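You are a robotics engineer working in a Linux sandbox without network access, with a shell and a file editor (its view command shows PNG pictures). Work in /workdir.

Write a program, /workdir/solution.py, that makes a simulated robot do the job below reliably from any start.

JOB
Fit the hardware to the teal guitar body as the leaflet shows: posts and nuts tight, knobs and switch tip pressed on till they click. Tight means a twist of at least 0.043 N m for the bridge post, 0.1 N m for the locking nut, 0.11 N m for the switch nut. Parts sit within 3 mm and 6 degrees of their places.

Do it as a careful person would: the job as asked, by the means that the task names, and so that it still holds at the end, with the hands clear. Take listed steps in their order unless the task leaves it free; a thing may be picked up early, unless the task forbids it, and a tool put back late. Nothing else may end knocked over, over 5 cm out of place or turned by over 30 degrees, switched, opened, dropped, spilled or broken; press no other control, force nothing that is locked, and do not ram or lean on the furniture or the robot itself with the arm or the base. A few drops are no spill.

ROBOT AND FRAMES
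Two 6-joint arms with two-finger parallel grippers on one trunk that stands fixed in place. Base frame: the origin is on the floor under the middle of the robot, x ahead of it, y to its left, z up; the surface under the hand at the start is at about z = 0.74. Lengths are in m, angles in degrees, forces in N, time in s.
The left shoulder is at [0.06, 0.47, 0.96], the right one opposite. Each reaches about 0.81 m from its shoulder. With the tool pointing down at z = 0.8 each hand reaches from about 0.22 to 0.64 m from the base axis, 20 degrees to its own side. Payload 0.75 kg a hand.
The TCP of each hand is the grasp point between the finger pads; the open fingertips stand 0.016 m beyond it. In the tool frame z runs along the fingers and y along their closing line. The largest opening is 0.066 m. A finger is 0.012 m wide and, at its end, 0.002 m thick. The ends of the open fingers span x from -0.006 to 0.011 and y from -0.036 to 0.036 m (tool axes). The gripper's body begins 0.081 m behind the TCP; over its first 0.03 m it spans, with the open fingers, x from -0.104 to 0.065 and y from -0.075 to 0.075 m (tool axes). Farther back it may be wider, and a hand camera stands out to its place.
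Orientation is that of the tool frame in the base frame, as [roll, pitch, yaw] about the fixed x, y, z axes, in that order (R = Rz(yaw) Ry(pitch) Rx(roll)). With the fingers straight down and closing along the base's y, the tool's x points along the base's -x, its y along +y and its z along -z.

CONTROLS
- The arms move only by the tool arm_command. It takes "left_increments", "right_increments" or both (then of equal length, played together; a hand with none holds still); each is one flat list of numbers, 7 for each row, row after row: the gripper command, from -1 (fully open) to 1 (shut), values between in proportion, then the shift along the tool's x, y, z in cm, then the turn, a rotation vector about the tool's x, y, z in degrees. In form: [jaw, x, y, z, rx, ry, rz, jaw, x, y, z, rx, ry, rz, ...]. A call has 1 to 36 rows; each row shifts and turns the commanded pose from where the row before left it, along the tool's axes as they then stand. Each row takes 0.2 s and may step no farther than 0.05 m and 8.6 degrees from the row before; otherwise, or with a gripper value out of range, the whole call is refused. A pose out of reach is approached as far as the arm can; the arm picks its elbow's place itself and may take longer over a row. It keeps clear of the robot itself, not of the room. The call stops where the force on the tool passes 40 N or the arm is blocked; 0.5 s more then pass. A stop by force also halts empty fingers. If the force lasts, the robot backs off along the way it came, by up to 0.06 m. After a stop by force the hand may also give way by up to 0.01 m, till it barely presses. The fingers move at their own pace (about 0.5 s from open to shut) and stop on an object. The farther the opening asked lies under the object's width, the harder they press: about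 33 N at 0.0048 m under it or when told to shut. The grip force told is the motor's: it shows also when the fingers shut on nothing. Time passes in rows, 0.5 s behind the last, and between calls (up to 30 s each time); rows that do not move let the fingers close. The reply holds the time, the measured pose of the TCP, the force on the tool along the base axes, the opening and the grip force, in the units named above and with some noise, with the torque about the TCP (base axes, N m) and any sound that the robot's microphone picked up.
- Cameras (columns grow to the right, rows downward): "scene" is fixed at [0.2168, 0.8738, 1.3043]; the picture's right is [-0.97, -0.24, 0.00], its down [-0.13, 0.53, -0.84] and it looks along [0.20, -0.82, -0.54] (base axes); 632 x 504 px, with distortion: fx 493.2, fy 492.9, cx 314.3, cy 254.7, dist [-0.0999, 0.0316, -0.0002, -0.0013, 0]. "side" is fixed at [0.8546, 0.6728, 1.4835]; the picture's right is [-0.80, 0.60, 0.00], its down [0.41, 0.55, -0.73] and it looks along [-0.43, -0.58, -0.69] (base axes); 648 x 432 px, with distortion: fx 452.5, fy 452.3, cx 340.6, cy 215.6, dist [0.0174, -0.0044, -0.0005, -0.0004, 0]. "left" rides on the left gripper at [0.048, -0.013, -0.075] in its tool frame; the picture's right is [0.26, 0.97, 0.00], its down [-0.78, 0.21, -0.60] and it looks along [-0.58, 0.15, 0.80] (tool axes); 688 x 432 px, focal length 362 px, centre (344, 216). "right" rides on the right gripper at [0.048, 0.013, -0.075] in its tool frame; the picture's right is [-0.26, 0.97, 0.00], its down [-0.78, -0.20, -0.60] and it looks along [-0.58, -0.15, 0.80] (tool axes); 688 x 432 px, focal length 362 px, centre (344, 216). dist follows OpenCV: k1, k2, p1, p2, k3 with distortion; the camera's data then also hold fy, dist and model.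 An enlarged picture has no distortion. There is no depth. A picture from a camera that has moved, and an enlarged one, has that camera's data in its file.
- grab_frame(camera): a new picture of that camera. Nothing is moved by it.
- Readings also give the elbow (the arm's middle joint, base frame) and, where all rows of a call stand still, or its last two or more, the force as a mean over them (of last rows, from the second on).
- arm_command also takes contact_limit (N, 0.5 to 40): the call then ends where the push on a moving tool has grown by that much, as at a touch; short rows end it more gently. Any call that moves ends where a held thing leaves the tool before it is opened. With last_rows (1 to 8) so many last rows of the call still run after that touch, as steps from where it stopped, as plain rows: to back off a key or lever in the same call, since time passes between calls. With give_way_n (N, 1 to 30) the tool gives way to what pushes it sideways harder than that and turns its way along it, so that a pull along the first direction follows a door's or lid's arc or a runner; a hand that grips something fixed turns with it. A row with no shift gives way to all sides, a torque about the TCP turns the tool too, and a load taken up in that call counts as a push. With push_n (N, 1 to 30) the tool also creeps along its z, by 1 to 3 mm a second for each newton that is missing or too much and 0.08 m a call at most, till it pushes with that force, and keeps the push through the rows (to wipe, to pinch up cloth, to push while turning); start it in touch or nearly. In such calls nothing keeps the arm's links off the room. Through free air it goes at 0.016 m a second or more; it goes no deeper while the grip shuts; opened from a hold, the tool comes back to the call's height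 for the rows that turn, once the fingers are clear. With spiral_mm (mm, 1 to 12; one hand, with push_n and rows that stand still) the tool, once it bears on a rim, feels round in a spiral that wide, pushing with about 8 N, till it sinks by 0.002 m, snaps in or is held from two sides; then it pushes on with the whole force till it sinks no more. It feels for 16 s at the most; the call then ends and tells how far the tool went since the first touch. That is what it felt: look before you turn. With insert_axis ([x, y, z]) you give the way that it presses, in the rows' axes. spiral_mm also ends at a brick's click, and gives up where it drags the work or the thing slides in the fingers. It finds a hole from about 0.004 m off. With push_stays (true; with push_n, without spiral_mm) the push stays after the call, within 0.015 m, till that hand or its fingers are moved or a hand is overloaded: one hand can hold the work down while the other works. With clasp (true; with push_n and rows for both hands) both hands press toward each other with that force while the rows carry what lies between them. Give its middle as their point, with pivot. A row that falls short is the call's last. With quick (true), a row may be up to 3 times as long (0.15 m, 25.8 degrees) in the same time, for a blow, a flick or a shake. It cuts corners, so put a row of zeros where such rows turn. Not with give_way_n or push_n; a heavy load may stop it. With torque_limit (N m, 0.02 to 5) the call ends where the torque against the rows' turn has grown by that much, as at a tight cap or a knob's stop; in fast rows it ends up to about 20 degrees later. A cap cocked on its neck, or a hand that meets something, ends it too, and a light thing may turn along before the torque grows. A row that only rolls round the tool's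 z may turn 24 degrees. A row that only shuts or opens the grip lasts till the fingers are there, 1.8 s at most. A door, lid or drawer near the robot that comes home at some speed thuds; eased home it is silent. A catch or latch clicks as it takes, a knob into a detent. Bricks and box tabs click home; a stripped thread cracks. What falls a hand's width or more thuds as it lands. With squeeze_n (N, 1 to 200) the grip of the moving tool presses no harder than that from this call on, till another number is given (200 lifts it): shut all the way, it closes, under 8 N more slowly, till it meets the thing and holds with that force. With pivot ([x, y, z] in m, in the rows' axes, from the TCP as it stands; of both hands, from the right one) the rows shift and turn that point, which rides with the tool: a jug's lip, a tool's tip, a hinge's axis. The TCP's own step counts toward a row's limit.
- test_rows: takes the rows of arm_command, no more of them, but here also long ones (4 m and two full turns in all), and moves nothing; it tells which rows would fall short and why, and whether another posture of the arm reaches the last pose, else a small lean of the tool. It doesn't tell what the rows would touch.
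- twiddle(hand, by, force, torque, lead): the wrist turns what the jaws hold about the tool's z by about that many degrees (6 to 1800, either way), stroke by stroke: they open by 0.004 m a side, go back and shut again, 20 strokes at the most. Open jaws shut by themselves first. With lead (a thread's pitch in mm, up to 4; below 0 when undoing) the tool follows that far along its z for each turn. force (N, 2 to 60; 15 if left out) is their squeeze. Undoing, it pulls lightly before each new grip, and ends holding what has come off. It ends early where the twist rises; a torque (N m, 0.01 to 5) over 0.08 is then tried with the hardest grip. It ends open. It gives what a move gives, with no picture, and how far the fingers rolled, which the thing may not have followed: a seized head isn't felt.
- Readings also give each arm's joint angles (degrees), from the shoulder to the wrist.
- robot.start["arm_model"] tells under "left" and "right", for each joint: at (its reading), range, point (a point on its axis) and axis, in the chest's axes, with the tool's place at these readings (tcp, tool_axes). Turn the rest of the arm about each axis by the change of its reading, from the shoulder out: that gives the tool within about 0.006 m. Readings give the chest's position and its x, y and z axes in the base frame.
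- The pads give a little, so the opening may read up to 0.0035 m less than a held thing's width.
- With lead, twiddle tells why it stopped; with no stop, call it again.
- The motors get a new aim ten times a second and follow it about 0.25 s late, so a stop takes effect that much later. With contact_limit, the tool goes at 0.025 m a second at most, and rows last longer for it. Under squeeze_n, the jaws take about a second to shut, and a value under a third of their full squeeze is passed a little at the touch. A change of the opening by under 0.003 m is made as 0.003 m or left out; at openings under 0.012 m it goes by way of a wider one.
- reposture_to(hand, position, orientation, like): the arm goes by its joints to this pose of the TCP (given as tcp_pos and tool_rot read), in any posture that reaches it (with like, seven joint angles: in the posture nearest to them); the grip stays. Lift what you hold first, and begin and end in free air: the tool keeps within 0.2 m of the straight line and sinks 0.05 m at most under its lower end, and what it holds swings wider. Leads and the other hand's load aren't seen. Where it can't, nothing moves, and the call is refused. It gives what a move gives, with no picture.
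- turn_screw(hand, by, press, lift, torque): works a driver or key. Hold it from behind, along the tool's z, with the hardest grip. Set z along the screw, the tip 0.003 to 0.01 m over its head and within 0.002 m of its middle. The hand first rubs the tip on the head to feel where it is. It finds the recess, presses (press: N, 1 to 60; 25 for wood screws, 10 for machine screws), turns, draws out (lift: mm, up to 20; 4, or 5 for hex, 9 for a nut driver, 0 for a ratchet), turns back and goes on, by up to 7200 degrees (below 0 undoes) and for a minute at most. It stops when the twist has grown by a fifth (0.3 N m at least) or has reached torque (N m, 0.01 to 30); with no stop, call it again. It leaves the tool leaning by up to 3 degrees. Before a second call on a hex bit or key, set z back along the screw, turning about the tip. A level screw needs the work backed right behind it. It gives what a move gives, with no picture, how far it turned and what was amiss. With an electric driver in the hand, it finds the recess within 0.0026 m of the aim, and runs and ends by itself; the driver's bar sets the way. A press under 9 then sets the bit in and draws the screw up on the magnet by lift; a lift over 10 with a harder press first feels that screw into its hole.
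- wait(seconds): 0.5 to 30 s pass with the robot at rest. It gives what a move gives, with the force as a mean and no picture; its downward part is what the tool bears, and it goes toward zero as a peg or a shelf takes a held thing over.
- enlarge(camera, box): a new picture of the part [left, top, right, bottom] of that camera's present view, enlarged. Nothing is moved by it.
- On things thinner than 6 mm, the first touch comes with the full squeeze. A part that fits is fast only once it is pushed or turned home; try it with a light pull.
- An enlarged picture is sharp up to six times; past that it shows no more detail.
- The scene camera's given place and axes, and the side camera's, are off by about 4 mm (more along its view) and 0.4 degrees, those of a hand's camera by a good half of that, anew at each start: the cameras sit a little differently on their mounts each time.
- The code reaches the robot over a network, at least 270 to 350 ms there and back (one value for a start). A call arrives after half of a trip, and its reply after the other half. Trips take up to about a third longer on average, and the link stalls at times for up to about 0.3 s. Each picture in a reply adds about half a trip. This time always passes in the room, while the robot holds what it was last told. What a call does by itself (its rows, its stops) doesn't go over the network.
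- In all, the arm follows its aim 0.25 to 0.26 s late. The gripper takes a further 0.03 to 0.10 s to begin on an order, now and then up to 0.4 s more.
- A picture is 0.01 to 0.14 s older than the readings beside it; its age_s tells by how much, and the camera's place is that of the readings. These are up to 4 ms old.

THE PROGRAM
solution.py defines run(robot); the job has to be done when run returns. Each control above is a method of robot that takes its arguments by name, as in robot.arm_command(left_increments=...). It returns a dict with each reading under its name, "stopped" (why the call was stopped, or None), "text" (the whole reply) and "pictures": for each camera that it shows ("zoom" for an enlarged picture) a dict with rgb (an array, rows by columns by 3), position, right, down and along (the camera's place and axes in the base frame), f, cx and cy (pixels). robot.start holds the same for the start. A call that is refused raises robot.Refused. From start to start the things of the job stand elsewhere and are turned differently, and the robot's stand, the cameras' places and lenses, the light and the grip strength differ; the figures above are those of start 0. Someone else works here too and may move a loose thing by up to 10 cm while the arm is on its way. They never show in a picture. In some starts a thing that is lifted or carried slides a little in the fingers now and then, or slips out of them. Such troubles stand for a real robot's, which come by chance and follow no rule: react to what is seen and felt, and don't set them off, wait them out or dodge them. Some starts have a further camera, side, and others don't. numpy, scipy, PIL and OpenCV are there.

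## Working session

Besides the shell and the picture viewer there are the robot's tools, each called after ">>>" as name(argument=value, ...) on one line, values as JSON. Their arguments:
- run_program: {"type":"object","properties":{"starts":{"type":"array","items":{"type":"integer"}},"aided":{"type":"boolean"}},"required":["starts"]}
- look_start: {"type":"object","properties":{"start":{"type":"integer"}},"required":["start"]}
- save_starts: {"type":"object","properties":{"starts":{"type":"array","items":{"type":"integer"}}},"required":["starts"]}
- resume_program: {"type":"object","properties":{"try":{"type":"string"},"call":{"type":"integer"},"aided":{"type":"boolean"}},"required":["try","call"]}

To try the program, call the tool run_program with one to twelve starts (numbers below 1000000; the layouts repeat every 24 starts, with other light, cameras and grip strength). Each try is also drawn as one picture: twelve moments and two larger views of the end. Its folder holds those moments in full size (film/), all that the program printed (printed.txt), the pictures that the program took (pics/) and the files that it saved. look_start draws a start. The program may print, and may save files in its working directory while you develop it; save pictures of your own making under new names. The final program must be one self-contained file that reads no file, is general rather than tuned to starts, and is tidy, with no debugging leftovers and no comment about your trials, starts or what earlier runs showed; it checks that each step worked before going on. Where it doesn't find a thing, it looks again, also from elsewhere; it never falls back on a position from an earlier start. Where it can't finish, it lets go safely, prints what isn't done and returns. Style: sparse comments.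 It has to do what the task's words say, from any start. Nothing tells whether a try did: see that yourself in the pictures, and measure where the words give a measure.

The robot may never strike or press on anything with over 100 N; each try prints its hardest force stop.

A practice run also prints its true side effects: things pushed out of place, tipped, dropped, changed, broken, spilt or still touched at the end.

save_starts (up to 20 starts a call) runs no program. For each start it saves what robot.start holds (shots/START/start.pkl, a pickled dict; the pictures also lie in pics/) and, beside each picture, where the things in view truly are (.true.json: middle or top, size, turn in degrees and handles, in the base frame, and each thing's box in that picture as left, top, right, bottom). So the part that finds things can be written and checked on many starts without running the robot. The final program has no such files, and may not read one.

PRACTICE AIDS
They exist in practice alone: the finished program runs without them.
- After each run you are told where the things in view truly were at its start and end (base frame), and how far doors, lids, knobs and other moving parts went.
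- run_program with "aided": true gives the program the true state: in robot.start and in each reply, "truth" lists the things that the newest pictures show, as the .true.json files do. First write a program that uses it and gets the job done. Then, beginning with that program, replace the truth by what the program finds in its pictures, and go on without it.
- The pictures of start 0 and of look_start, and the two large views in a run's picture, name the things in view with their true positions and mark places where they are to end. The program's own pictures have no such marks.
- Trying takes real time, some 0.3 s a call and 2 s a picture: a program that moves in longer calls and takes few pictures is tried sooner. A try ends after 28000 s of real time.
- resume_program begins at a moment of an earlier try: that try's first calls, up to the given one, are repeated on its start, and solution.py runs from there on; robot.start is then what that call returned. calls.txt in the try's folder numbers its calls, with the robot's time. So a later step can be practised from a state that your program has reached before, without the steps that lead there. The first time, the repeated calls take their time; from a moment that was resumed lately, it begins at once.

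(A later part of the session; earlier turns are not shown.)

```bash
cd /workdir && cat dev/x1.py dev/devrun.py dev/build.sh && cat src/p2_vision.py
```

```text
class Kind:
    def __init__(s, name, shape, turns=2, z=0.): s.name, s.shape, s.turns, s.z = name, shape, turns, z
class Part:
    def __init__(s, kind, pose): s.kind, s.pose = kind, pose
def first(bot, P):
    prior = calibrate_roughly(bot.arms, P)
    G = Chart(.789, .004).gather(P).seek(BODY, .789, 1)[0]
    M = Chart(.75, .003).gather(P).seek(MAT, .75, 1)[0]
    G, M = calibrate_on(bot.arms, P, [(BODY, G), (MAT, M)], .789, prior, (5, 4, 3, 2, 1.5, 1, .7, .5))
    w = World(bot, G, M, P)
    for k in (Kind('guard', GUARD, 1, .014), *[Kind('ring', RING)] * 2, *[Kind('pickup', PICKUP)] * 2, Kind('tail', TAILPIECE), Kind('bridge', BRIDGE)):
        pose, m = find_flat(w, k, P, w.table + k.z); say(k.name, pose.p / MM, '%.0f' % bearing(pose.R[:, 0]), '%.2f' % m)
        w.parts.append(Part(k, pose)); w.clear_away(k.shape, pose)
    S = specks(w, P, .12)
    known = [M @ (np.array(at) * MM) for _, at in MAT_SOLIDS]
    S = [X for X in S if min(norm((X - k)[:2]) for k in known) > .005 and X[1] > G.p[1] - .1 and X[1] < M.p[1] + .25]
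    say('specks', len(S))
    for X in S: w.hull[Chart(0, 4 * MM).inside(circle(*X, .025))] = 0
    w.build()
    return w, S, prior
def main(robot):
    bot = Bot(robot); L, R = bot.arms
    for arm in bot.arms: arm.relax(); arm.move([PARK])
    P = sweep(L, (.02, .18, .34, .5)) + sweep(R, (.02, .18, .34, .5, .66))
    for p in P: keep('wide', p)
    w, S, prior = first(bot, P); G, M = w.body, w.mat
    pickle.dump(([np.r_[a.offset, a.mount] for a in bot.arms], (G.p, G.R), (M.p, M.R), prior, S, [(p.kind.name, p.pose.p, p.pose.R) for p in w.parts], w.hull), open('cal.pkl', 'wb'))
    ob = w.obstacles()
    marks = [(G @ (np.array(at) * MM + UP * .006), .045 if shape is CAVITY else .02) for shape, at in FIXTURES]
    for k, pics in enumerate(tour(L, S, .024, 3, (.17, .25), ob)):
        for p in pics: keep('speck%02d' % k, p)
    say('specks seen')
    for arm, extra in ((L, [(M @ (np.array(at) * MM + UP * .008), .024) for _, at in MAT_SOLIDS[:5]]), (R, [])):
        m = marks + extra
        for k, pics in enumerate(tour(arm, [x for x, h in m], np.array([h for x, h in m]), 3, (.12, .19), ob, 3)):
            for p in pics: keep('mark%02d' % k, p)
        say('marks seen')
    travel(R, PARK, ob)

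# ---- dev harness
import pickle, time, traceback
np.set_printoptions(precision=2, suppress=True, linewidth=200)
CAL = {18: ([0.23,0.35,-0.19,0.05,0.00,-2.76,1.92,-0.90,0.45,-0.06,-0.17,0.08],[0.26,0.06,0.08,-1.54,0.74,0.15,5.41,1.06,-2.84,0.08,0.02,0.01])}
OUT = open('out.txt', 'w')
SHOTS, LOG = [], []
NOW = [0., 0]
def say(*a):
    print('[%d %.0fs]' % (NOW[1], NOW[0]), *a, file=OUT, flush=True)
def setcal(b, n):
    for arm, c in zip(b.arms, CAL[n]):
        arm.offset = rad(c[:6]); arm.mount = np.r_[np.array(c[6:9]) / 1000, rad(c[9:])]
def keep(name, pic, **kw):
    cv2.imwrite('s%03d_%s.jpg' % (len(SHOTS), name), pic.rgb[:, :, ::-1], [cv2.IMWRITE_JPEG_QUALITY, 97])
    SHOTS.append(dict(name=name, p=pic.pose.p, R=pic.pose.R, f=pic.f, c=pic.c, q=pic.q, side=pic.arm.side, opening=pic.opening, tool=(pic.tool.p, pic.tool.R), call=NOW[1], fingers=pic.fingers, **kw))
    return pic
_call = Bot.call
def call(self, name, **kw):
    aims = [a.aim.copy() for a in self.arms]
    r = _call(self, name, **kw)
    NOW[1] += 1
    NOW[0] = r.get('clock', NOW[0])
    LOG.append(dict(name=name, kw=kw, r={k: v for k, v in r.items() if k not in ('pictures',)}, aims=aims, qs=[a.q.copy() for a in self.arms], n=NOW[1]))
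    extra = [l for l in r.get('text', '').split('\n') if l and not l.startswith(('clock', 'left_', 'right_', 'chest', 'truth')) and 'joints allow' not in l]
    if extra and name not in ('enlarge', 'grab_frame'): say('   >>', name, ' | '.join(extra)[:400])
    return r
Bot.call = call
def dump():
    pickle.dump(LOG, open('log.pkl', 'wb')); pickle.dump(SHOTS, open('shots.pkl', 'wb'))
def run(robot):
    try:
        main(robot)
    except Exception:
        say(traceback.format_exc())
    finally:
        dump()
#!/bin/bash
cd /workdir; cat src/p*.py dev/devrun.py "$@" > solution.py; python -m py_compile solution.py && wc -l solution.py


# ---------------------------------------------------------------- edge models

class Turned:
    """A solid of revolution, from its outline of (radius, height) in mm, walked with the inside on the left."""

    def __init__(self, outline, faint=()):
        self.outline = np.array(outline, float) * MM
        self.faint = faint
        self.radius, self.height = self.outline.max(0)
        self.solid = np.zeros((600, 250), np.uint8)
        cv2.fillPoly(self.solid, [np.round(self.outline * 1e4 + [10, 100]).astype(np.int32)], 1)
        self.solid[:, :11] = self.solid[:, 11:12]
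        self.solid = cv2.erode(self.solid, np.ones((3, 3), np.uint8))
        r, z = resample(self.outline, 0.7 * MM)[0].T
        self.cloud = np.vstack([circle(0, 0, z, r, 8 + int(9000 * r)) for r, z in zip(r, z)])
        self.corners = np.vstack([circle(0, 0, z, r, 12) for r, z in cv2.convexHull(np.float32(self.outline))[:, 0] if r > 0])

    def edges(self, eye, step):
        """Points and tangents of the creases and silhouettes that show from eye."""
        points, tangents = [], []
        for i, ((r, z), (r1, z1)) in enumerate(zip(self.outline, np.roll(self.outline, -1, 0))):
            if r > 0 and i not in self.faint:
                a = np.linspace(0, 2 * np.pi, max(8, int(2 * np.pi * r / step)), endpoint=False)
                points.append(np.c_[r * np.cos(a), r * np.sin(a), np.full(len(a), z)])
                tangents.append(np.c_[-np.sin(a), np.cos(a), 0 * a])
            if z1 - z > 0.9 * MM and r > 0:
                c = (r + (r1 - r) / (z1 - z) * (eye[2] - z)) / max(norm(eye[:2]), 1e-6)
                n = max(1, int(np.hypot(r1 - r, z1 - z) / step))
                for side in (-1, 1) if abs(c) < 1 else ():
                    out = heading(bearing(eye) + side * deg(np.arccos(c)))
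                    foot, along = out * r + UP * z, out * (r1 - r) + UP * (z1 - z)
                    points.append(foot + along * (np.arange(n)[:, None] + 0.5) / n)
                    tangents.append(np.tile(unit(along), (n, 1)))
        points, tangents = np.vstack(points), np.vstack(tangents)
        seen = ~self.hides(points, eye)
        return points[seen], tangents[seen]

    def hides(self, points, eye):
        march = np.r_[0.2, 0.4, 0.7, np.arange(1, 36, 0.7)] * MM
        X = points[:, None] + unit(eye - points)[:, None] * march[:, None]
        r = np.clip(np.hypot(X[..., 0], X[..., 1]) * 1e4 + 10.5, 0, 249).astype(int)
        return self.solid[np.clip(X[..., 2] * 1e4 + 100.5, 0, 599).astype(int), r].any(1)


class Drawn:
    """Closed curves that show from above, in mm; walls are counter-clockwise curves that show where they face the eye."""

    def __init__(self, *curves, walls=()):
        self.curves, self.walls, self.cache = curves, walls, {}

    def edges(self, eye, step):
        if step not in self.cache:
            found = [(*resample(np.array(c) * MM, step), i >= len(self.curves)) for i, c in enumerate([*self.curves, *self.walls])]
            self.cache[step] = [np.concatenate(a) for a in zip(*[(p, t, np.full(len(p), wall)) for p, t, wall in found])]
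        points, tangents, wall = self.cache[step]
        seen = ~wall | (np.sum(np.cross(tangents, UP) * unit(eye - points), 1) > 0.1)
        return points[seen], tangents[seen]


class Flat(Drawn):
    """A flat part: its outline at the top, further tiers of its body, and other curves that show on it."""

    def __init__(self, outline, *marks, tiers=(), walls=()):
        super().__init__(outline, *tiers, *marks, walls=walls)
        tops = [np.array(c) * MM for c in (outline, *tiers)]
        self.radius, self.height = norm(tops[0][:, :2], axis=1).max(), tops[-1][0, 2]
        self.cloud = np.vstack([filled(c) for c in tops])
        rim = resample(tops[0], 6 * MM)[0]
        self.corners = np.vstack([rim, rim * (1, 1, 0), *tops[1:]])


class Group:
    """Shapes at their places, in mm."""

    def __init__(self, *members):
        self.members = [(shape, np.array(at, float) * MM) for shape, at in members]

    def edges(self, eye, step):
        found = []
        for shape, at in self.members:
            points, tangents = shape.edges(eye - at, step)
            edges = np.c_[points + at, tangents]
            for other, there in self.members:
                if isinstance(other, Turned) and there is not at and norm((there - at)[:2]) < 10 * MM:
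                    edges = edges[~other.hides(edges[:, :3] - there, eye - there)]
            found.append(edges)
        return np.split(np.vstack(found), 2, 1)


def resample(curve, step):
    """Evenly spaced points and tangents of a closed curve."""
    closed = np.vstack([curve, curve[:1]])
    run = np.r_[0, np.cumsum(norm(np.diff(closed, axis=0), axis=1))]
    n = max(6, int(run[-1] / step))
    s = (np.arange(n) + 0.5) * run[-1] / n
    i = np.searchsorted(run, s) - 1
    along = unit(closed[i + 1] - closed[i])
    return closed[i] + along * (s - run[i])[:, None], along


def filled(curve, step=0.7 * MM):
    """Points that cover the inside of a level curve."""
    low = curve.min(0)
    cells = np.round((curve - low)[:, 1::-1] / step).astype(np.int32)
    inside = np.argwhere(cv2.fillPoly(np.zeros(cells.max(0)[::-1] + 1, np.uint8), [cells], 1))
    return low + np.c_[inside, 0 * inside[:, 0]] * step


def level(points, z):
    return np.c_[np.array(points, float)[:, :2], np.full(len(points), z)]


def circle(x, y, z, r, n=32):
    a = np.linspace(0, 2 * np.pi, n, endpoint=False)
    return np.c_[x + r * np.cos(a), y + r * np.sin(a), 0 * a + z]


def oblong(x, y, z, length, width, corner):
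    a = rad(np.arange(4)[:, None] * 90 + np.linspace(0, 90, 9)).ravel()
    sx, sy = np.repeat([1, -1, -1, 1], 9), np.repeat([1, 1, -1, -1], 9)
    points = np.c_[x + sx * (length / 2 - corner) + corner * np.cos(a), y + sy * (width / 2 - corner) + corner * np.sin(a), 0 * a + z]
    return points[norm(points - np.roll(points, 1, 0), axis=1) > 1e-6]


# ---------------------------------------------------------------- fitting

def edge_strength(tensor, nx, ny):
    across = tensor[..., 0] * nx * nx + 2 * tensor[..., 1] * nx * ny + tensor[..., 2] * ny * ny
    along = tensor[..., 0] + tensor[..., 2] - across
    return np.maximum(np.sqrt(np.maximum(across, 0)) - 1.5 * np.sqrt(np.maximum(along, 0)), 0)


def saturate(strength):
    return strength ** 2 / (strength ** 2 + 5.)


def outline_in(picture, shape, pose, step):
    """The model's edge points in the room and in the picture, with their normals there."""
    points, tangents = shape.edges(pose.inv @ picture.pose.p, step)
    X = pose @ points
    uv = picture.project(X)
    t = unit(picture.project(X + tangents @ pose.R.T * 1e-4) - uv)
    return X, uv, np.c_[t[:, 1], -t[:, 0]]


def probe(picture, shape, pose, slack, step, within=1.):
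    """Seeks the nearest picture edge across each model edge; gives its distance and how well it matches."""
    small = picture.shrunk(slack / 1.6 / picture.grain(pose.p))
    X, uv, n = outline_in(small, shape, pose, step)
    seen = small.sees(X) & (norm(X - picture.pose.p, axis=1) < within)
    X, uv, n = X[seen], uv[seen], n[seen]
    if len(X) < 6:
        return None
    grain = (X - small.pose.p) @ small.pose.axis / small.f
    spread = max(slack / np.median(grain), 0.7)
    offsets = np.linspace(-3, 3, 19) * spread
    taps = (uv[:, None] + n[:, None] * offsets[:, None]).astype(np.float32)
    s = edge_strength(cv2.remap(small.tensor, taps, None, cv2.INTER_LINEAR), n[:, :1], n[:, 1:])
    a, b, c = s[:, :-2], s[:, 1:-1], s[:, 2:]
    d = offsets[1:-1] + spread / 3 * np.clip(0.5 * (a - c) / np.minimum(a - 2 * b + c, -1e-6), -0.5, 0.5)
    match = saturate(b) * ((b >= a) & (b >= c)) * np.exp(-0.5 * (d / spread) ** 2)
    i = np.arange(len(X)), match.argmax(1)
    across = n @ small.pose.R[:, :2].T
    rays = X - small.pose.p
    slope = across - small.pose.axis * (np.sum(across * rays, 1) / (rays @ small.pose.axis))[:, None]
    return X, slope, d[i] * grain, match[i], seen.mean()


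def freedom(*ways):
    """Rows of (shift, turn) that a fit may use, each scaled to one standard deviation."""
    return np.array([np.r_[way * size, 0, 0, 0] if kind == 'shift' else np.r_[0, 0, 0, way * rad(size)]
                     for kind, way, size in ((k, np.array(w, float), s) for k, w, s in ways)])


def level_freedom(shift=0.01, height=0., yaw=0.):
    return freedom(('shift', (1, 0, 0), shift), ('shift', (0, 1, 0), shift), ('shift', UP, height), ('turn', UP, yaw))


def fit(pictures, shape, pose, ways, slacks=(0.8, 0.5, 0.3, 0.2, 0.15), step=0.6 * MM, pivot=None):
    """Refines a pose against the pictures; gives it with the share of its edges that match and that show."""
    start, x = pose, np.zeros(len(ways))
    pivot = start.p if pivot is None else pivot
    for slack in [*slacks, slacks[-1]]:
        found = [f for f in (probe(p, shape, pose, slack * MM, step) for p in pictures) if f]
        if not found:
            return start, 0., 0.
        X, slope, d, match = (np.concatenate([f[k] for f in found]) for k in range(4))
        A = np.c_[slope, np.cross(X - pivot - (x @ ways)[:3], slope)] @ ways.T
        dx = np.zeros(len(ways))
        for _ in range(3):
            w = match / (1 + ((d - A @ dx) / (0.6 * slack * MM)) ** 2) / (2 * slack * MM) ** 2
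            dx = np.linalg.solve(A.T * w @ A + np.eye(len(ways)), A.T @ (w * d) - x)
        x += dx
        move = x @ ways
        pose = start.turned(turn(move[3:]), pivot) + move[:3]
    return pose, float(match.mean()), float(np.mean([f[4] for f in found]))


def responses(small):
    if 'responses' not in small.levels:
        maps = [saturate(edge_strength(small.tensor, np.cos(a), np.sin(a))) for a in np.arange(12) * np.pi / 12]
        clutter = cv2.blur(np.mean(maps, 0).astype(np.float32), (7, 7))
        free = small.free() > 0
        small.levels['responses'] = [np.pad(np.where(free, m - clutter, 0.12).astype(np.float32), 400, constant_values=0.05) for m in maps]
    return small.levels['responses']


def slide(picture, shape, pose, reach, grain=0.45 * MM, step=1. * MM):
    """Slides the model's picture about by up to reach; gives the best score and the pose on the same level."""
    small = picture.shrunk(grain / picture.grain(pose.p))
    X, uv, n = outline_in(small, shape, pose, step)
    r = int(min(reach / small.grain(pose.p), 150)) + 1
    maps, total = responses(small), np.zeros((2 * r + 1, 2 * r + 1), np.float32)
    kinds = np.round(np.arctan2(n[:, 1], n[:, 0]) * 12 / np.pi).astype(int) % 12
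    corners = np.clip(np.round(uv).astype(int) + 400 - r, 0, np.array(maps[0].shape[::-1]) - 2 * r - 1)
    for k, (u, v) in zip(kinds, corners):
        total += maps[k][v:v + 2 * r + 1, u:u + 2 * r + 1]
    _, best, _, at = cv2.minMaxLoc(total)
    middle = X.mean(0)
    moved = small.on_level(small.project(middle) + at - r, middle[2])
    return best / len(X), pose + (moved - middle)
```

```bash
cd /workdir && cat src/p3_models.py src/p4_calibrate.py
```

```text
# ---------------------------------------------------------------- shapes

PAD = np.array([3.3, 0, 16.4]) * MM


def blade(depth):
    """Corners of a finger's section at a depth from its end, in mm, for the finger on the tool's +y side."""
    return [(x, y, 16.4 - depth) for x in (-1.8 - 0.355 * depth, 8.3 + 0.19 * depth) for y in (0.09 * depth, 1.5 + 0.47 * depth)]


def both_fingers(points, opening):
    return [np.array(points) * MM * (1, side, 1) + (0, side * opening / 2, 0) for side in (-1, 1)]


def finger_hulls(opening):
    knuckle = [(x, y, z) for x, z in ((16, -28), (25, -40), (29, -46), (29, -56), (-24, -50), (0, -62)) for y in (4.5, 28)]
    return both_fingers(blade(-0.4) + blade(66), opening - 0.5 * MM) + both_fingers(knuckle, opening)


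def box(x, y, z, step):
    axes = [np.linspace(a, b, 2 + int((b - a) / step)) for a, b in (x, y, z)]
    points = np.array(list(itertools.product(*axes)))
    return points[((points == points.min(0)) | (points == points.max(0))).any(1)]


FINGERTIP = np.vstack([resample(np.array(blade(d))[[0, 1, 3, 2]], 2.8)[0] for d in (0, 2, 5, 8, 12, 16, 21, 26)] + [blade(0)])
FINGER = np.vstack([blade(d) for d in range(0, 67, 11)] + [box((-24, 29), (5, 28), (-56, -46), 14), [(25, 16, -40)]])
HAND = MM * np.vstack([box((-25, 25), (-76, 76), (-105, -79), 16), box((-104, -25), (-25, 25), (-140, -97), 16),
                       box((-22, 22), (-34, 34), (-24, 1), 15) @ about(1, rad(-37)).T + (48, 0, -75),
                       box((-30, 30), (-35, 35), (-230, -130), 30)])

POST = Turned([(0, 0), (1.8, 0), (2.7, 1.3), (2.7, 8), (7.9, 8), (7.9, 12), (2, 12), (2, 20.4), (1, 22), (0, 22)], (2, 7))
SPACER = Turned([(4.2, 0), (7, 0), (7, 7.6), (6.6, 8), (4.2, 8), (3.5, 7.3), (3.5, 0.7)])
NUT = Turned([(4.2, 0), (7.9, 0), (7.9, 8.3), (7, 10.3), (0, 11.5), (0, 8), (3.3, 8), (3.3, 0.8)])
KNOB = Turned([(4.2, 0), (12.4, 0), (12.4, 10), (11.5, 12.7), (7.6, 13.6), (0, 13.6), (0, 9), (3.3, 9), (3.3, 0.8)])
TIP = Turned([(2.9, 0), (4.4, 0), (4.4, 8.5), (4.75, 12.7), (3.4, 15.5), (0, 16.3), (0, 8), (2.1, 8), (2.1, 0.8)], (3,))
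WASHER = Turned([(6.5, 0), (17, 0), (17, 1.5), (16.7, 1.8), (6.8, 1.8), (6.4, 1.4)])
SWITCH_NUT = Turned([(7, 0), (9.4, 0), (9.4, 5.7), (9.1, 6), (7, 6), (6.3, 5.3), (6.3, 0.7)])
TAILPIECE = Flat(oblong(0, 0, 11, 100.6, 18, 9), circle(-41, 0, 11, 3.7), circle(41, 0, 11, 3.7), oblong(0, 0, 11, 59.4, 16.2, 3),
                 tiers=[oblong(0, 0, 15, 54.4, 11.1, 1.5)])
BRIDGE = Flat(oblong(0, 0, 9, 86.6, 13.7, 6.85), circle(-37, 0, 9, 2.6), circle(37, 0, 9, 2.6), oblong(0, 0, 9, 62.6, 8.8, 0.01),
              *[oblong(10.4 * i - 26, 2.1 - 2.1 * (i % 3), 12, 8.6, 2.8, 0.3) for i in range(6)])
PICKUP = Flat(oblong(0, 0, 25.2, 70, 38, 3), *[circle(10.2 * i - 25.5, y, 26, 2.3) for i in range(6) for y in (-9, 9)],
              tiers=[oblong(0, 0, 26, 68.4, 36.4, 2.5)])
RING = Flat(oblong(0, 0, 8, 89, 46, 3), oblong(0, 0, 8, 72, 40.2, 3.5), oblong(0, 0, 7.3, 70.7, 38.9, 3.2),
            walls=[oblong(0, 0, 0, 89, 46, 3), oblong(0, 0, 0, 70.7, 38.9, 3.2)[::-1]])
GUARD_OUTLINE = 1.008 * np.array([
    (63.6, -4.9), (63.1, 2.3), (61.9, 9.7), (60.6, 14.5), (58.9, 17.9), (56.1, 19), (52.5, 19.7), (44, 20.6), (24.4, 21.5),
    (4.3, 21.9), (-17.6, 21.9), (-31.3, 21.6), (-44, 20.9), (-53.3, 19.8), (-56.9, 18.9), (-58.9, 17.8), (-60.2, 13.4),
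    (-59.7, 7.9), (-58.3, 3.7), (-56.1, -0.3), (-53.7, -3.4), (-49.1, -7.8), (-44.4, -11.1), (-36.7, -14.3), (-30.3, -16),
    (-18.6, -18.1), (-2, -20.2), (22.5, -22.6), (38.9, -24.2), (46.1, -24.3), (53.4, -23), (57.2, -21.2), (61, -17.4),
    (62.7, -13.7), (63.5, -9.4)])
GUARD = Flat(level(GUARD_OUTLINE, 3), circle(-46, 4.3, 3, 2.5), circle(46, -4.3, 3, 2.5), walls=[level(GUARD_OUTLINE, 0)])

BUSHING = Turned([(3.25, 0), (5.75, 0), (5.75, 2), (5.3, 2.5), (4.3, 2.5), (3.25, 1.3)], (0,))
STUD = Turned([(0, 0), (2.9, 0), (2.9, 23.3), (2, 24.5), (0, 24.5)])
SHAFT = Turned([(0, 3), (3, 3), (3, 11.8), (2, 13.5), (0, 13.5)], (2,))
HEXAGON = Flat(circle(0, 0, 3, 6.25, 6))
POT = Group((SHAFT, (0, 0, 0)), (HEXAGON, (0, 0, 0)))
GUARD_PIN = Turned([(0, 0), (5, 0), (5, 7.7), (2, 7.7), (2, 13.2), (1.05, 14.9), (0, 14.9)], (4,))
SWITCH = Turned([(0, 0), (6, 0), (6, 3.8), (5, 4.9), (5, 6.5), (1.8, 6.5), (1.8, 19.3), (1, 20.5), (0, 20.5)], (5, 6))
CAVITY = Drawn(oblong(0, 0, 0, 71, 39.2, 3.1))
SOCKET = Turned([(3.5, 0), (6, 0), (6, 9.8), (5.8, 10), (4.2, 10), (3.5, 9.3)])

# The body's own frame lies on its top between the bushings, with y toward its tail.
BODY_OUTLINE = level([
    (-113, 153), (-128, 140), (-144, 116), (-150, 97), (-153, 80), (-153, 50), (-146, 21), (-134, -7), (-114, -36), (-105, -57),
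    (-103, -78), (-106, -104), (-118, -146), (-121, -166), (-121, -183), (-116, -195), (-108, -204), (-101, -206), (-91, -206),
    (-71, -194), (-54, -195), (-42, -204), (-35, -220), (-30, -243), (26, -243), (57, -253), (77, -253), (94, -248), (103, -241),
    (112, -230), (117, -217), (118, -202), (113, -176), (93, -126), (91, -115), (92, -98), (97, -77), (102, -67), (133, -21),
    (147, 11), (151, 29), (152, 60), (149, 77), (140, 98), (131, 112), (116, 125), (97, 136), (72, 144), (-8, 159), (-45, 165),
    (-72, 165), (-97, 160)], 0)
BODY_DEPTH = 49 * MM
BUSHINGS = [(37, 0, 0), (-37, 0, 0)]
STUDS = [(41, 43, 0), (-41, 43, 0)]
POTS = [(-73, 125.5, 0), (-110, 87.5, 0), (-118, 36.5, 0), (-98, -11.5, 0)]
GUARD_PINS = [(-70, -61.5, 0), (-79, -153.5, 0)]
CAVITIES = [(0, -45.5, 0), (0, -143.5, 0)]
SWITCHES = [(76, -209.5, 0)]
FIXTURES = [(shape, at) for shape, places in ((BUSHING, BUSHINGS), (STUD, STUDS), (POT, POTS), (GUARD_PIN, GUARD_PINS),
                                              (CAVITY, CAVITIES), (SWITCH, SWITCHES)) for at in places]
BODY = Group((Drawn(BODY_OUTLINE), (0, 0, 0)), *[(CAVITY, at) for at in CAVITIES], *[(BUSHING, at) for at in BUSHINGS],
             *[(HEXAGON, at) for at in POTS])

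# The mat's own frame lies on its top under the washer's stand.
MAT_OUTLINE = oblong(-3, 52, 0, 290, 170, 0.1)
MAT_DEPTH = 10 * MM
SOCKETS = [(-58, 0, 0), (-118, 0, 0)]
MAT = Drawn(MAT_OUTLINE, circle(0, 0, 9.8, 17), circle(58, 0, 14, 9.3), *[circle(x, y, 10, 6) for x, y, z in SOCKETS])
MAT_SOLIDS = [*[(SOCKET, at) for at in SOCKETS], (Flat(circle(0, 0, 8, 11), tiers=[circle(0, 0, 10, 5)]), (0, 0, 0)),
              (Flat(circle(0, 0, 8, 9), tiers=[circle(0, 0, 12, 5)]), (58, 0, 0)), (Flat(circle(0, 0, 8, 2)), (116, 0, 0)),
              *[(Flat(circle(0, 0, 7, 3)), (x, y, 0)) for x in (0, 58) for y in (55, 110)]]
CRADLE_PEG = Flat(circle(0, 0, -14, 7))
BODY_SOLIDS = [*[(shape, at) for shape, at in FIXTURES if isinstance(shape, Turned)], *[(s, at) for s in (SHAFT, HEXAGON) for at in POTS],
               *[(CRADLE_PEG, at) for at in ((0, 166, 0), (-125, 152, 0), (75, 150, 0))]]


# ---------------------------------------------------------------- calibration

def fingertip_in_camera(arm, pictures):
    """Where the middle of the fingertips lies in the camera's frame, from their outline in many pictures."""
    stack = np.array([cv2.GaussianBlur(p.rgb, (0, 0), 0.7).max(2) for p in pictures])
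    high = np.percentile(stack, 80, axis=0).astype(np.float32)
    outline = Picture(np.dstack([np.clip(high, 0, 255)] * 3), pictures[0].f, pictures[0].c, arm.lens)
    level = cv2.threshold(high.astype(np.uint8), 0, 255, cv2.THRESH_OTSU)[0]
    dark = Picture(np.dstack([(high > level) * 100.] * 3), outline.f, outline.c, arm.lens)
    tip, root = blade(0), blade(30)
    edges = [both_fingers(pair, pictures[0].opening) for pair in ([tip[3], root[3]], [tip[0], root[0]], [tip[0], tip[2]])]
    shape = Drawn(*(np.vstack([edge, edge[1] + 1e-6]) / MM for pair in edges for edge in pair))
    ways = freedom(*[('shift', way, 0.004) for way in np.eye(3)], *[('turn', way, 0.3) for way in np.eye(3)])
    pose = fit([dark], shape, Pose(), ways, (4, 3, 2, 1.5, 1, 0.6), pivot=PAD)[0]
    pose, match, _ = fit([outline], shape, pose, ways, (0.5, 0.3, 0.2), pivot=PAD)
    return arm.lens.inv @ (pose @ PAD), match


def keypoints(picture):
    mask = cv2.erode(picture.free(), np.ones((15, 15), np.uint8))
    sift = cv2.SIFT_create(1000, contrastThreshold=0.015, enable_precise_upscale=True)
    keys, looks = sift.detectAndCompute(cv2.cvtColor(picture.rgb, cv2.COLOR_RGB2GRAY), mask)
    if len(keys) < 20:
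        return None
    uv = np.array([k.pt for k in keys])
    return picture.on_level(uv, 0.77), uv, np.sqrt(looks / looks.sum(1, keepdims=True))


def feature_sightings(pictures):
    """Pairs of pictures with the pixels that show the same feature."""
    found = {i: f for i, f in enumerate(map(keypoints, pictures)) if f}
    for i, j in itertools.combinations(found, 2):
        (at, uv, looks), (at2, uv2, looks2) = found[i], found[j]
        alike = looks @ looks2.T * (cdist(at, at2) < 0.1)
        best, gaps = alike.argmax(1), np.sqrt(np.maximum(1 - np.partition(alike, -2, 1)[:, -2:], 0))
        a = np.flatnonzero((gaps[:, 1] < 0.75 * gaps[:, 0]) & (gaps[:, 1] < 0.33) & (alike.argmax(0)[best] == np.arange(len(best))))
        if len(a) >= 12:
            f, c = pictures[i].f, pictures[i].c
            sound = cv2.findEssentialMat((uv[a] - c) / f, (uv2[best[a]] - c) / f, np.eye(3), cv2.RANSAC, 0.999, 0.8 / f)[1]
            if sound is not None and sound.sum() >= 10:
                yield from (((i, j), (uv[k], uv2[best[k]])) for k in a[sound.ravel() > 0][:40])


LEEWAY = np.r_[rad([0.5, 0.7, 0.7, 2.5, 2.5, 2.5]), [3 * MM] * 3, rad([0.3] * 3)]


def settings(arms):
    return np.concatenate([np.r_[arm.offset, arm.mount] / LEEWAY for arm in arms])


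def eyes(arms, pictures, x):
    """Gives the arms the settings x; returns the cameras' poses for these pictures."""
    poses = Pose(np.zeros((len(pictures), 3)), np.zeros((len(pictures), 3, 3)))
    for arm, values in zip(arms, x.reshape(-1, 12) * LEEWAY):
        arm.offset, arm.mount = values[:6], values[6:]
        own = np.array([p.arm is arm for p in pictures])
        found = arm.tool(np.array([p.q for p in pictures])[own]) @ arm.eye()
        poses.p[own], poses.R[own] = found.p, found.R
    return poses


def calibrate_roughly(arms, pictures):
    """Fits joint offsets and camera mounts so that the rays to each feature meet; returns how well they are known."""
    tips = [fingertip_in_camera(arm, [p for p in pictures if p.arm is arm]) for arm in arms]
    source, uv = (np.array(a).swapaxes(0, 1) for a in zip(*feature_sightings(pictures)))
    rays = unit(np.dstack([(uv - pictures[0].c) / pictures[0].f, np.ones(source.shape)]))

    def misses(x):
        poses = eyes(arms, pictures, x)
        (a, b), (d, e) = poses.p[source], apply(poses.R[source], rays)
        gap = np.sum(np.cross(unit(b - a), d) * e, 1) / norm(np.cross(unit(b - a), d), axis=1)
        fingers = [(arm.eye().inv @ PAD - tip) / (0.15 * MM) * (match > 0.5) for arm, (tip, match) in zip(arms, tips)]
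        return gap * pictures[0].f, np.r_[x, np.ravel(fingers)]

    def residual(x):
        gap, prior = misses(x)
        return np.r_[gap * trust / 3, prior]

    x = settings(arms)
    for leeway in (30, 15, 8, 4, 2, 1.5, 1, 1):
        trust = 1 / (1 + (misses(x)[0] / leeway) ** 2) ** 0.75
        r = residual(x)
        J = np.array([residual(x + 1e-3 * way) - r for way in np.eye(len(x))]).T / 1e-3
        x = x - np.linalg.lstsq(J, r, rcond=None)[0]
    eyes(arms, pictures, x)
    for picture in pictures:
        picture.arm.place_picture(picture)
    return x, J.T @ J


def calibrate_on(arms, pictures, things, height, prior, slacks):
    """Refines the calibration together with the level poses of known things, by their edges; returns those poses.

    The things keep their heights relative to the first, which stands at about height."""
    x0, knowledge = prior
    x, poses, n = settings(arms), [pose for shape, pose in things], len(x0)
    for slack in slacks:
        moved = [eyes(arms, pictures, x + 1e-4 * way) for way in np.eye(n)]
        here = eyes(arms, pictures, x)
        sway = np.stack([np.c_[m.p - here.p, rotvec(m.R @ flip(here.R))] for m in moved], -1) / 1e-4
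        blocks = []
        for picture, J in zip(pictures, sway):
            picture.arm.place_picture(picture)
            for k, ((shape, _), pose) in enumerate(zip(things, poses)):
                fine = slack * picture.grain(picture.pose.p + picture.pose.axis * 0.25) ** 0.5 / MM ** 0.5
                found = probe(picture, shape, pose, fine * MM, 1.5 * MM, 0.4)
                if found:
                    X, slope, d, match, _ = found
                    A = np.zeros((len(d), n + 1 + 3 * len(things)))
                    A[:, :n], A[:, n] = -np.c_[slope, np.cross(X - picture.pose.p, slope)] @ J, slope[:, 2] * 0.01
                    A[:, n + 1 + 3 * k:n + 4 + 3 * k] = np.c_[slope[:, :2] * 0.01, np.cross(X - pose.p, slope)[:, 2] * 0.05]
                    blocks.append((A / (fine * MM), d / (fine * MM), match / (4 + len(d) / 10)))
        A, d, match = map(np.concatenate, zip(*blocks))
        H, dx = np.eye(A.shape[1]), np.zeros(A.shape[1])
        H[:n, :n], H[n, n] = knowledge, 400
        for _ in range(5):
            w = match / (1 + ((d - A @ dx) / 0.6) ** 2)
            dx = np.linalg.solve(A.T * w @ A + H, A.T @ (w * d) - H[:, :n + 1] @ np.r_[x - x0, (poses[0].p[2] - height) / 0.01])
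        x = x + dx[:n]
        poses = [pose.turned(about(2, 0.05 * yaw), pose.p) + 0.01 * np.array([u, v, dx[n]])
                 for pose, (u, v, yaw) in zip(poses, dx[n + 1:].reshape(-1, 3))]
    eyes(arms, pictures, x)
    for picture in pictures:
        picture.arm.place_picture(picture)
    return poses
```

```bash
cd /workdir && cat src/p5_world.py src/p6_motion.py src/p7_find.py
```

```text
# ---------------------------------------------------------------- plan views

class Chart:
    """A grid on a level over the bench; rows run along x and columns along y."""

    def __init__(self, z, cell, low=(0.1, -0.9), high=(0.9, 0.75)):
        self.z, self.cell, self.low = z, cell, np.array(low)
        self.shape = tuple(np.round((np.array(high) - low) / cell).astype(int))

    def point(self, index):
        xy = self.low + np.asarray(index) * self.cell
        return np.concatenate([xy, np.full_like(xy[..., :1], self.z)], -1)

    def index(self, X):
        cells = np.round((np.asarray(X)[..., :2] - self.low) / self.cell).astype(int)
        return np.clip(cells[..., 0], 0, self.shape[0] - 1), np.clip(cells[..., 1], 0, self.shape[1] - 1)

    def inside(self, curve, margin=0.):
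        corners = [np.stack(self.index(curve)[::-1], 1).astype(np.int32)]
        mask = cv2.fillPoly(np.zeros(self.shape, np.uint8), corners, 1)
        return cv2.polylines(mask, corners, True, int(margin >= 0), 1 + int(2 * abs(margin) / self.cell)) > 0

    def warp(self, picture, image):
        K = np.array([[picture.f, 0, picture.c[0]], [0, picture.f, picture.c[1]], [0, 0, 1]])
        frame = np.c_[(0, self.cell, 0), (self.cell, 0, 0), self.point((0, 0)) - picture.pose.p]
        return cv2.warpPerspective(image, K @ picture.pose.R.T @ frame, self.shape[::-1], flags=cv2.INTER_LINEAR | cv2.WARP_INVERSE_MAP)

    def steepness(self, picture):
        """For each cell the cosine of the angle that the picture sees it under, or 0."""
        x, y = (self.low[k] + np.arange(self.shape[k], dtype=np.float32) * self.cell - picture.pose.p[k] for k in (0, 1))
        x, y, z = x[:, None], y[None], self.z - picture.pose.p[2]
        ahead = x * picture.pose.axis[0] + y * picture.pose.axis[1] + z * picture.pose.axis[2] > 0
        return np.float32(max(-z, 0) / np.sqrt(x * x + y * y + z * z) * ahead * (self.warp(picture, picture.free() * 255) > 250))

    def gather(self, pictures):
        """Sums up the edges that the pictures show on this level."""
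        total, weights = np.zeros((*self.shape, 3), np.float32), np.full(self.shape, 0.01, np.float32)
        for picture in pictures:
            weight = cv2.erode(self.steepness(picture), np.ones((5, 5))) ** 6
            if weight.max() > 0.01:
                small = picture.shrunk(self.cell / 1.5 / MM)
                tensor = gradients(cv2.GaussianBlur(self.warp(small, small.rgb), (0, 0), 0.5))
                total += tensor * (weight / (tensor[..., 0] + tensor[..., 2] + 30))[..., None]
                weights += weight
        self.tensor = total / weights[..., None]
        return self

    def seek(self, shape, z, count, turns=1):
        """The best level poses for a shape with that many equal turns, from the gathered edges."""
        points, tangents = shape.edges(UP, 2.5 * self.cell)
        reach = int(norm(points, axis=1).max() / self.cell) + 2
        maps = [edge_strength(self.tensor, np.cos(a), np.sin(a)) for a in np.arange(12) * np.pi / 12]
        clutter = cv2.blur(np.mean(maps, 0).astype(np.float32), (9, 9))
        maps = [np.pad(np.float32(m - clutter), reach) for m in maps]
        best, yaws = np.zeros((2, *self.shape), np.float32)
        for yaw in np.arange(0, 2 * np.pi / turns, 1.6 / reach):
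            total, R = np.zeros(self.shape, np.float32), about(2, yaw)
            kinds = np.round(-bearing(tangents @ R.T) / 15).astype(int) % 12
            for k, (i, j, _) in zip(kinds, np.round(points @ R.T / self.cell).astype(int) + reach):
                total += maps[k][i:i + self.shape[0], j:j + self.shape[1]]
            yaws[total > best] = yaw
            best = np.maximum(best, total)
        return [Pose((*self.point(at)[:2], z), about(2, yaws[at])) for at in peaks(best, reach // 3)[:count]]


def peaks(score, radius, least=0.):
    found = np.argwhere((score >= cv2.dilate(score, disc(radius))) & (score > least))
    return sorted(map(tuple, found), key=lambda at: -score[at])


def disc(radius):
    return cv2.getStructuringElement(cv2.MORPH_ELLIPSE, (2 * int(radius) + 1,) * 2)


def best_views(pictures, X, count):
    shown = [p for p in pictures if p.sees(X)]
    return sorted(shown, key=lambda p: norm(p.pose.p - X) + norm((p.pose.p - X)[:2]))[:count]


# ---------------------------------------------------------------- the room

def tint(rgb):
    """Two hue coordinates and the brightness, all logarithmic."""
    logs = np.log(cv2.blur(rgb, (3, 3)) + np.float32(8))
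    return cv2.transform(logs, np.array([[1, -1, 0], [0, 1, -1], [0.33, 0.33, 0.33]]))


def bare_masks(pictures, body, mat):
    """For each picture of one camera, the pixels that show the body, the mat or the main colour of a stretch of bench."""
    chart, table = Chart(0, 4 * MM), body.p[2] - BODY_DEPTH
    x, y, _ = np.moveaxis(chart.point(np.dstack(np.indices(chart.shape))) - body.p, 2, 0)
    outline = body @ (BODY_OUTLINE * MM)
    on_body, on_mat = chart.inside(outline), chart.inside(mat @ (MAT_OUTLINE * MM), 0.008)
    stretches = [(chart.inside(outline, 0.06) & ~chart.inside(outline, 0.03), x < 1, 0.12),
                 ((abs(x) < 0.15) & (abs(y - 0.5) < 0.08), y > 0.37, 0.07), ((abs(x) < 0.2) & (y < -0.78), y < -0.65, 0.15)]
    pixels = np.dstack(np.indices(pictures[0].rgb.shape[:2])[::-1, ::2, ::2])
    views = [(tint(p.rgb)[::2, ::2], p.free()[::2, ::2] > 0, chart.index(p.on_level(pixels, table))) for p in pictures]
    usual = [np.median(np.vstack([c[free & sample[at]] for c, free, at in views] + [[(9, 9, 9)]]), 0) for sample, _, _ in stretches]
    for picture, (colour, free, at) in zip(pictures, views):
        bare = on_body[chart.index(picture.on_level(pixels, body.p[2]))] | on_mat[at]
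        for (_, stretch, leeway), c in zip(stretches, usual):
            bare |= stretch[at] & (norm((colour - c)[..., :2], axis=2) < leeway) & (abs(colour[..., 2] - c[2] + 0.25) < 0.65)
        mask = cv2.morphologyEx(cv2.morphologyEx(np.uint8(free & bare) * 255, cv2.MORPH_OPEN, disc(2)), cv2.MORPH_CLOSE, disc(2))
        yield cv2.resize(mask, picture.rgb.shape[1::-1])


def carve(pictures, body, mat):
    """Heights of whatever stands about: a place is clear from where the bench can be seen through it."""
    table = body.p[2] - BODY_DEPTH
    groups = [[p for p in pictures if p.arm is arm] for arm in dict.fromkeys(p.arm for p in pictures)]
    masks = [pair for group in groups for pair in zip(group, bare_masks(group, body, mat))]
    chart = Chart(0, 4 * MM)
    heights = np.full(chart.shape, 1.1, np.float32)
    for chart.z in table + np.array([220, 190, 160, 135, 115, 100, 85, 70, 55, 40, 28, 16, 0]) * MM:
        votes = sum((chart.warp(p, mask) > 200) * (chart.steepness(p) > 0.35) for p, mask in masks)
        heights[votes >= 2] = chart.z
    bare = cv2.morphologyEx(np.uint8(heights < table + MM), cv2.MORPH_OPEN, disc(4))
    rows = bare.argmax(0)[bare.any(0)]
    front = int(np.percentile(rows, 30))
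    heights[:front + 3] = table
    return cv2.morphologyEx(heights, cv2.MORPH_OPEN, disc(2)), chart.point((front, 0))[0]


class World:
    """What stands on the bench, as a map of heights."""

    def __init__(self, bot, body, mat, pictures):
        self.bot, self.body, self.mat, self.parts = bot, body, mat, []
        self.chart = Chart(0, MM)
        self.hull, self.front = carve(pictures, body, mat)
        self.table = body.p[2] - BODY_DEPTH

    def support(self, X):
        """Height of the surface that a thing at X lies on."""
        for pose, outline in ((self.body, BODY_OUTLINE), (self.mat, MAT_OUTLINE)):
            if inset(outline * MM, pose.inv @ X) > 0:
                return pose.p[2]
        return self.table

    def clear_away(self, shape, pose):
        """Takes a thing that is known by its shape out of the unknown obstacles."""
        self.hull[Chart(0, 4 * MM).inside(footprint(shape, pose), 0.014)] = 0

    def stamp(self, heights, points):
        np.maximum.at(heights, self.chart.index(points), np.float32(points[:, 2]))

    def build(self):
        chart, outline = self.chart, self.body @ (BODY_OUTLINE * MM)
        self.ground = np.maximum(cv2.resize(self.hull, chart.shape[::-1], interpolation=cv2.INTER_NEAREST), np.float32(self.table))
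        self.ground[chart.inside(outline, 0.015)] = self.table + 7 * MM
        self.ground[chart.inside(self.mat @ (MAT_OUTLINE * MM))] = self.mat.p[2]
        self.ground[chart.inside(outline, 0.002)] = self.body.p[2]
        for pose, things in ((self.body, BODY_SOLIDS), (self.mat, MAT_SOLIDS)):
            for shape, at in things:
                self.stamp(self.ground, pose @ (shape.cloud + np.array(at) * MM))
        self.ground[:chart.index((0.19, 0))[0]] = self.table + 0.03
        for arm in self.bot.arms:
            self.ground[chart.inside(circle(*arm.shoulder, 0.11))] = arm.shoulder[2] + 0.04

    def obstacles(self, without=None):
        heights = self.ground.copy()
        for part in self.parts:
            if part is not without and part.pose is not None:
                self.stamp(heights, part.pose @ part.kind.shape.cloud)
        return Obstacles(self.chart, heights)


def footprint(shape, pose):
    return cv2.convexHull(np.float32(pose @ shape.corners)[:, :2].copy())[:, 0]


def inset(outline, X):
    return cv2.pointPolygonTest(np.float32(outline[:, :2]).copy(), (float(X[0]), float(X[1])), True)


class Obstacles:
    def __init__(self, chart, heights):
        self.chart = chart
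        self.close, self.near = cv2.dilate(heights, disc(1)), cv2.dilate(heights, disc(3))
        self.wide = cv2.dilate(heights, np.ones((15, 15), np.uint8))
        self.far = cv2.dilate(heights, np.ones((45, 45), np.uint8))

    def gap(self, heights, poses, points):
        """For each pose, the least height of these points over a map."""
        X = np.float32(points) @ np.float32(flip(poses.R)) + np.float32(poses.p)[:, None]
        return (X[..., 2] - heights[self.chart.index(X)]).min(1)

    def hand_gap(self, poses, opening, load=()):
        """The least height of the whole hand and its load over things, with a wide berth."""
        points = np.vstack([HAND, *both_fingers(FINGER, opening), *load])
        return self.gap(self.far, poses, points)

    def hides(self, X, eye):
        along = X[..., None, :] + unit(eye - X)[..., None, :] * np.array([0.022, 0.035, 0.05, 0.07, 0.1])[:, None]
        return (along[..., 2] < self.near[self.chart.index(along)]).any(-1)


# ---------------------------------------------------------------- getting about

PARK = rad([5, -10, 95, 0, 85, 0])


def lifted(arm, q, height):
    return q - np.eye(6)[1] * height / norm((arm.tool(q).p - arm.shoulder)[:2])


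def drawn_in(q):
    return np.r_[q[0], PARK[1:5], q[5]]


def travel(arm, goal, obstacles):
    """Goes to joint angles by the lowest way that keeps a wide berth."""
    for other in arm.bot.arms:
        if other is not arm and abs(other.q - PARK).max() > 0.1 and goal is not PARK:
            travel(other, PARK, obstacles)
    load = [arm.held.grip @ arm.held.kind.shape.corners] if arm.held else []
    gaps = lambda qs: obstacles.hand_gap(arm.tool(qs), arm.opening, load)
    first, last = gaps(np.array([arm.q, goal]))
    ways = [[lifted(arm, q, np.clip(h - gap, 0, 0.25)) for q, gap in ((arm.q, first), (goal, last))] for h in (0.03, 0.05, 0.08, 0.12, 0.16)]
    ways += [[a, drawn_in(a), drawn_in(b), b] for a, b in ([arm.q, goal], ways[1], ways[3])]
    best, best_gap = ways[-1], -1
    for way in [[]] + ways:
        points = [arm.q, *way, goal]
        qs = np.vstack([np.linspace(a, b, 2 + int(deg(abs(b - a).max()) / 2)) for a, b in zip(points, points[1:])])
        X = arm.tool(qs).p
        needed = np.minimum(0.025, np.minimum(first + 0.3 * norm(X - X[0], axis=1), last + 0.3 * norm(X - X[-1], axis=1)))
        gap = (gaps(qs) - needed + 2 * MM).min() - (arm.room(np.array(points)[1:]).min() < -8)
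        if gap > best_gap:
            best, best_gap = way, gap
        if gap > 0:
            break
    arm.bias = 0 * arm.bias
    stops = [q for q, before in zip([*best, goal], [arm.q, *best]) if q is goal or abs(q - before).max() > 0.01]
    if arm.move([q for q in stops for _ in range(2)], rest=1)['stopped'] or abs(arm.q - goal).max() > rad(5):
        raise Trouble('the %s arm was stopped on its way' % arm.side)


def line(arm, pose, gain=0.7, step=8 * MM, **options):
    here = arm.tool()
    swing = rotvec(pose.R @ here.R.T)
    t = np.linspace(0, 1, 3 + int(max(norm(pose.p - here.p) / step, deg(norm(swing)) / 6)))[1:, None]
    qs = arm.solve(Pose(here.p + (pose.p - here.p) * t, turn(swing * t) @ here.R))
    return arm.move(np.clip(qs, arm.LOW - rad(4), arm.HIGH + rad(2)), gain, **options)


def in_view(arm, tools, X, margin):
    """Whether the hand camera shows the points X with a margin of so many pixels, from each of the tool's poses."""
    frame = Picture(np.zeros((432, 688, 3), np.uint8), 362, (344, 216), Pose())
    frame.fingers = arm.masks()
    cameras = (tools @ arm.eye()).inv
    room = cv2.distanceTransform(frame.free(), cv2.DIST_L2, 3)
    local = X @ flip(cameras.R) + cameras.p[:, None]
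    u, v = np.moveaxis(np.clip(frame.project(local), 0, (687, 431)).astype(int), 2, 0)
    return room[v, u] * local[..., 2] / 362 > margin


def viewpoints(arm, targets, distances, obstacles, rng):
    """Joint angles from which the hand camera looks at one of the targets, drawn at random."""
    n = 2500
    R = hand_axes(rng.uniform(-180, 180, n), rng.uniform(-35, 45, n), rng.uniform(-25, 25, n))
    spot = arm.eye() @ (unit(rng.uniform((-0.2, -0.4, 1), (0.2, 0, 1), (n, 3))) * rng.uniform(*distances, (n, 1)))
    poses = Pose(targets[rng.integers(len(targets), size=n)] - apply(R, spot), R)
    qs = arm.solve(poses)
    qs = qs[(arm.room(qs) > 6) & (abs(qs[:, 3]) < rad(75)) & (qs[:, 4] > rad(25))][:500]
    return qs[obstacles.hand_gap(arm.tool(qs), arm.opening) > 0.02]


def tour(arm, targets, half, views, distances, obstacles, most=99):
    """Takes enlarged pictures of each target from several sides; returns them target by target."""
    targets, half = np.array(targets), np.broadcast_to(half, len(targets))
    qs = viewpoints(arm, targets, distances, obstacles, np.random.default_rng(arm.bot.calls))
    eye = (arm.tool(qs) @ arm.eye()).p[:, None]
    rays, far = unit(eye - targets), norm(eye - targets, axis=2)
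    worth = in_view(arm, arm.tool(qs), targets, 0.7 * half) & ~obstacles.hides(targets, eye)
    worth = worth * np.clip(5 * (rays[..., 2] - 0.6), 0, 1) * np.clip(8 - 5 * far / distances[1], 0, 1)
    count, plan = np.zeros(len(targets)), []
    while len(qs):
        gain = worth * (count < views) * (worth > 0.4)
        variety = np.min([np.minimum(deg(abs(qs - qs[i])[:, 3:].max(1)) / 90, 1) for i, _ in plan] + [np.ones(len(qs))], 0)
        i = (np.sort(gain)[:, -most:].sum(1) * (0.3 + variety)).argmax()
        chosen = [k for k in np.argsort(count - gain[i]) if gain[i, k]][:most]
        if not chosen:
            break
        plan.append((i, chosen))
        count[chosen] += 1
        worth[:, chosen] *= np.minimum(angle_between(rays[:, chosen], rays[i, chosen]) / 40, 1)
    pictures = [[] for _ in targets]
    while plan:
        i, chosen = plan.pop(np.argmin([abs(qs[i] - arm.q).max() for i, _ in plan]))
        travel(arm, qs[i], obstacles)
        for k in chosen:
            pictures[k].append(arm.look(targets[k], half[k]))
    return pictures


def sweep(arm, rows):
    """Wide pictures of the bench on the arm's side, with the wrist turned many ways."""
    pictures = []
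    for i, y in enumerate(rows):
        for x in (0.29, 0.41, 0.53, 0.67)[::(-1) ** i]:
            target, n = np.array([x, -arm.sign * y, 0.75]), len(pictures)
            twist, roll = ((-45, 12), (0, -15), (45, 0), (20, 18), (-20, -10))[n % 5]
            R = hand_axes(bearing(target - arm.shoulder), np.arange(-20, 50, 5), roll) @ about(2, rad(twist))
            poses = Pose(target - R @ (arm.eye() @ (unit([0, -0.3, 1]) * (0.26 + 0.04 * ((n + 1) % 3)))), R)
            qs = arm.solve(poses)
            for q in qs[(arm.room(qs) > 8) & (poses.p[:, 2] > 0.88)][:1]:
                arm.move([q], rest=2)
                pictures.append(arm.look())
    arm.move([PARK])
    return pictures


# ---------------------------------------------------------------- finding the parts

def unexplained(world, chart, margin):
    """Cells of the bench that are neither the body nor a known part."""
    free = ~chart.inside(world.body @ (BODY_OUTLINE * MM), margin)
    for part in world.parts:
        if part.pose is not None:
            free &= ~chart.inside(footprint(part.kind.shape, part.pose), 4 * MM)
    free[:chart.index((world.front - 0.015, 0))[0]] = False
    return free


def find_flat(world, kind, pictures, z):
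    """The best match for a flat part that lies at height z."""
    shape = kind.shape
    chart = Chart(z + shape.curves[0][0][2] * MM, 2 * MM, (0.2, -0.8), (0.88, 0.6)).gather(pictures)
    chart.tensor *= unexplained(world, chart, 0.)[..., None]
    found = [(None, 0.)]
    for pose in chart.seek(Drawn(shape.curves[0]), z, 8, kind.turns):
        views = best_views(pictures, pose.p, 5)
        for shift in (0, -4 * MM, 4 * MM):
            ways = level_freedom(0.004, 0.002, 3)
            found.append(fit(views, shape, pose + pose.R[:, 0] * shift, ways, (2, 1.4, 1, 0.7, 0.5), 1.5 * MM)[:2])
        if max(match for _, match in found) > 0.5:
            break
    return max(found, key=lambda f: f[1])


def specks(world, pictures, least):
    """Places on the bench and the mat where something small lies, the clearest first."""
    chart = Chart(world.mat.p[2] + 2 * MM, 1.5 * MM).gather(pictures)
    a, b, c = cv2.split(cv2.GaussianBlur(chart.tensor, (0, 0), 3.3))
    tall = cv2.dilate(cv2.morphologyEx(np.uint8(world.hull > world.table + 0.03), cv2.MORPH_OPEN, disc(5)), disc(3))
    free = unexplained(world, chart, 0.018) & (cv2.resize(tall, chart.shape[::-1]) == 0)
    found = [chart.point(at) for at in peaks((a + c) / 2 - np.hypot((a - c) / 2, b), 6, least) if free[at]]
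    return [np.r_[X[:2], world.support(X) + 6 * MM] for X in found]
```

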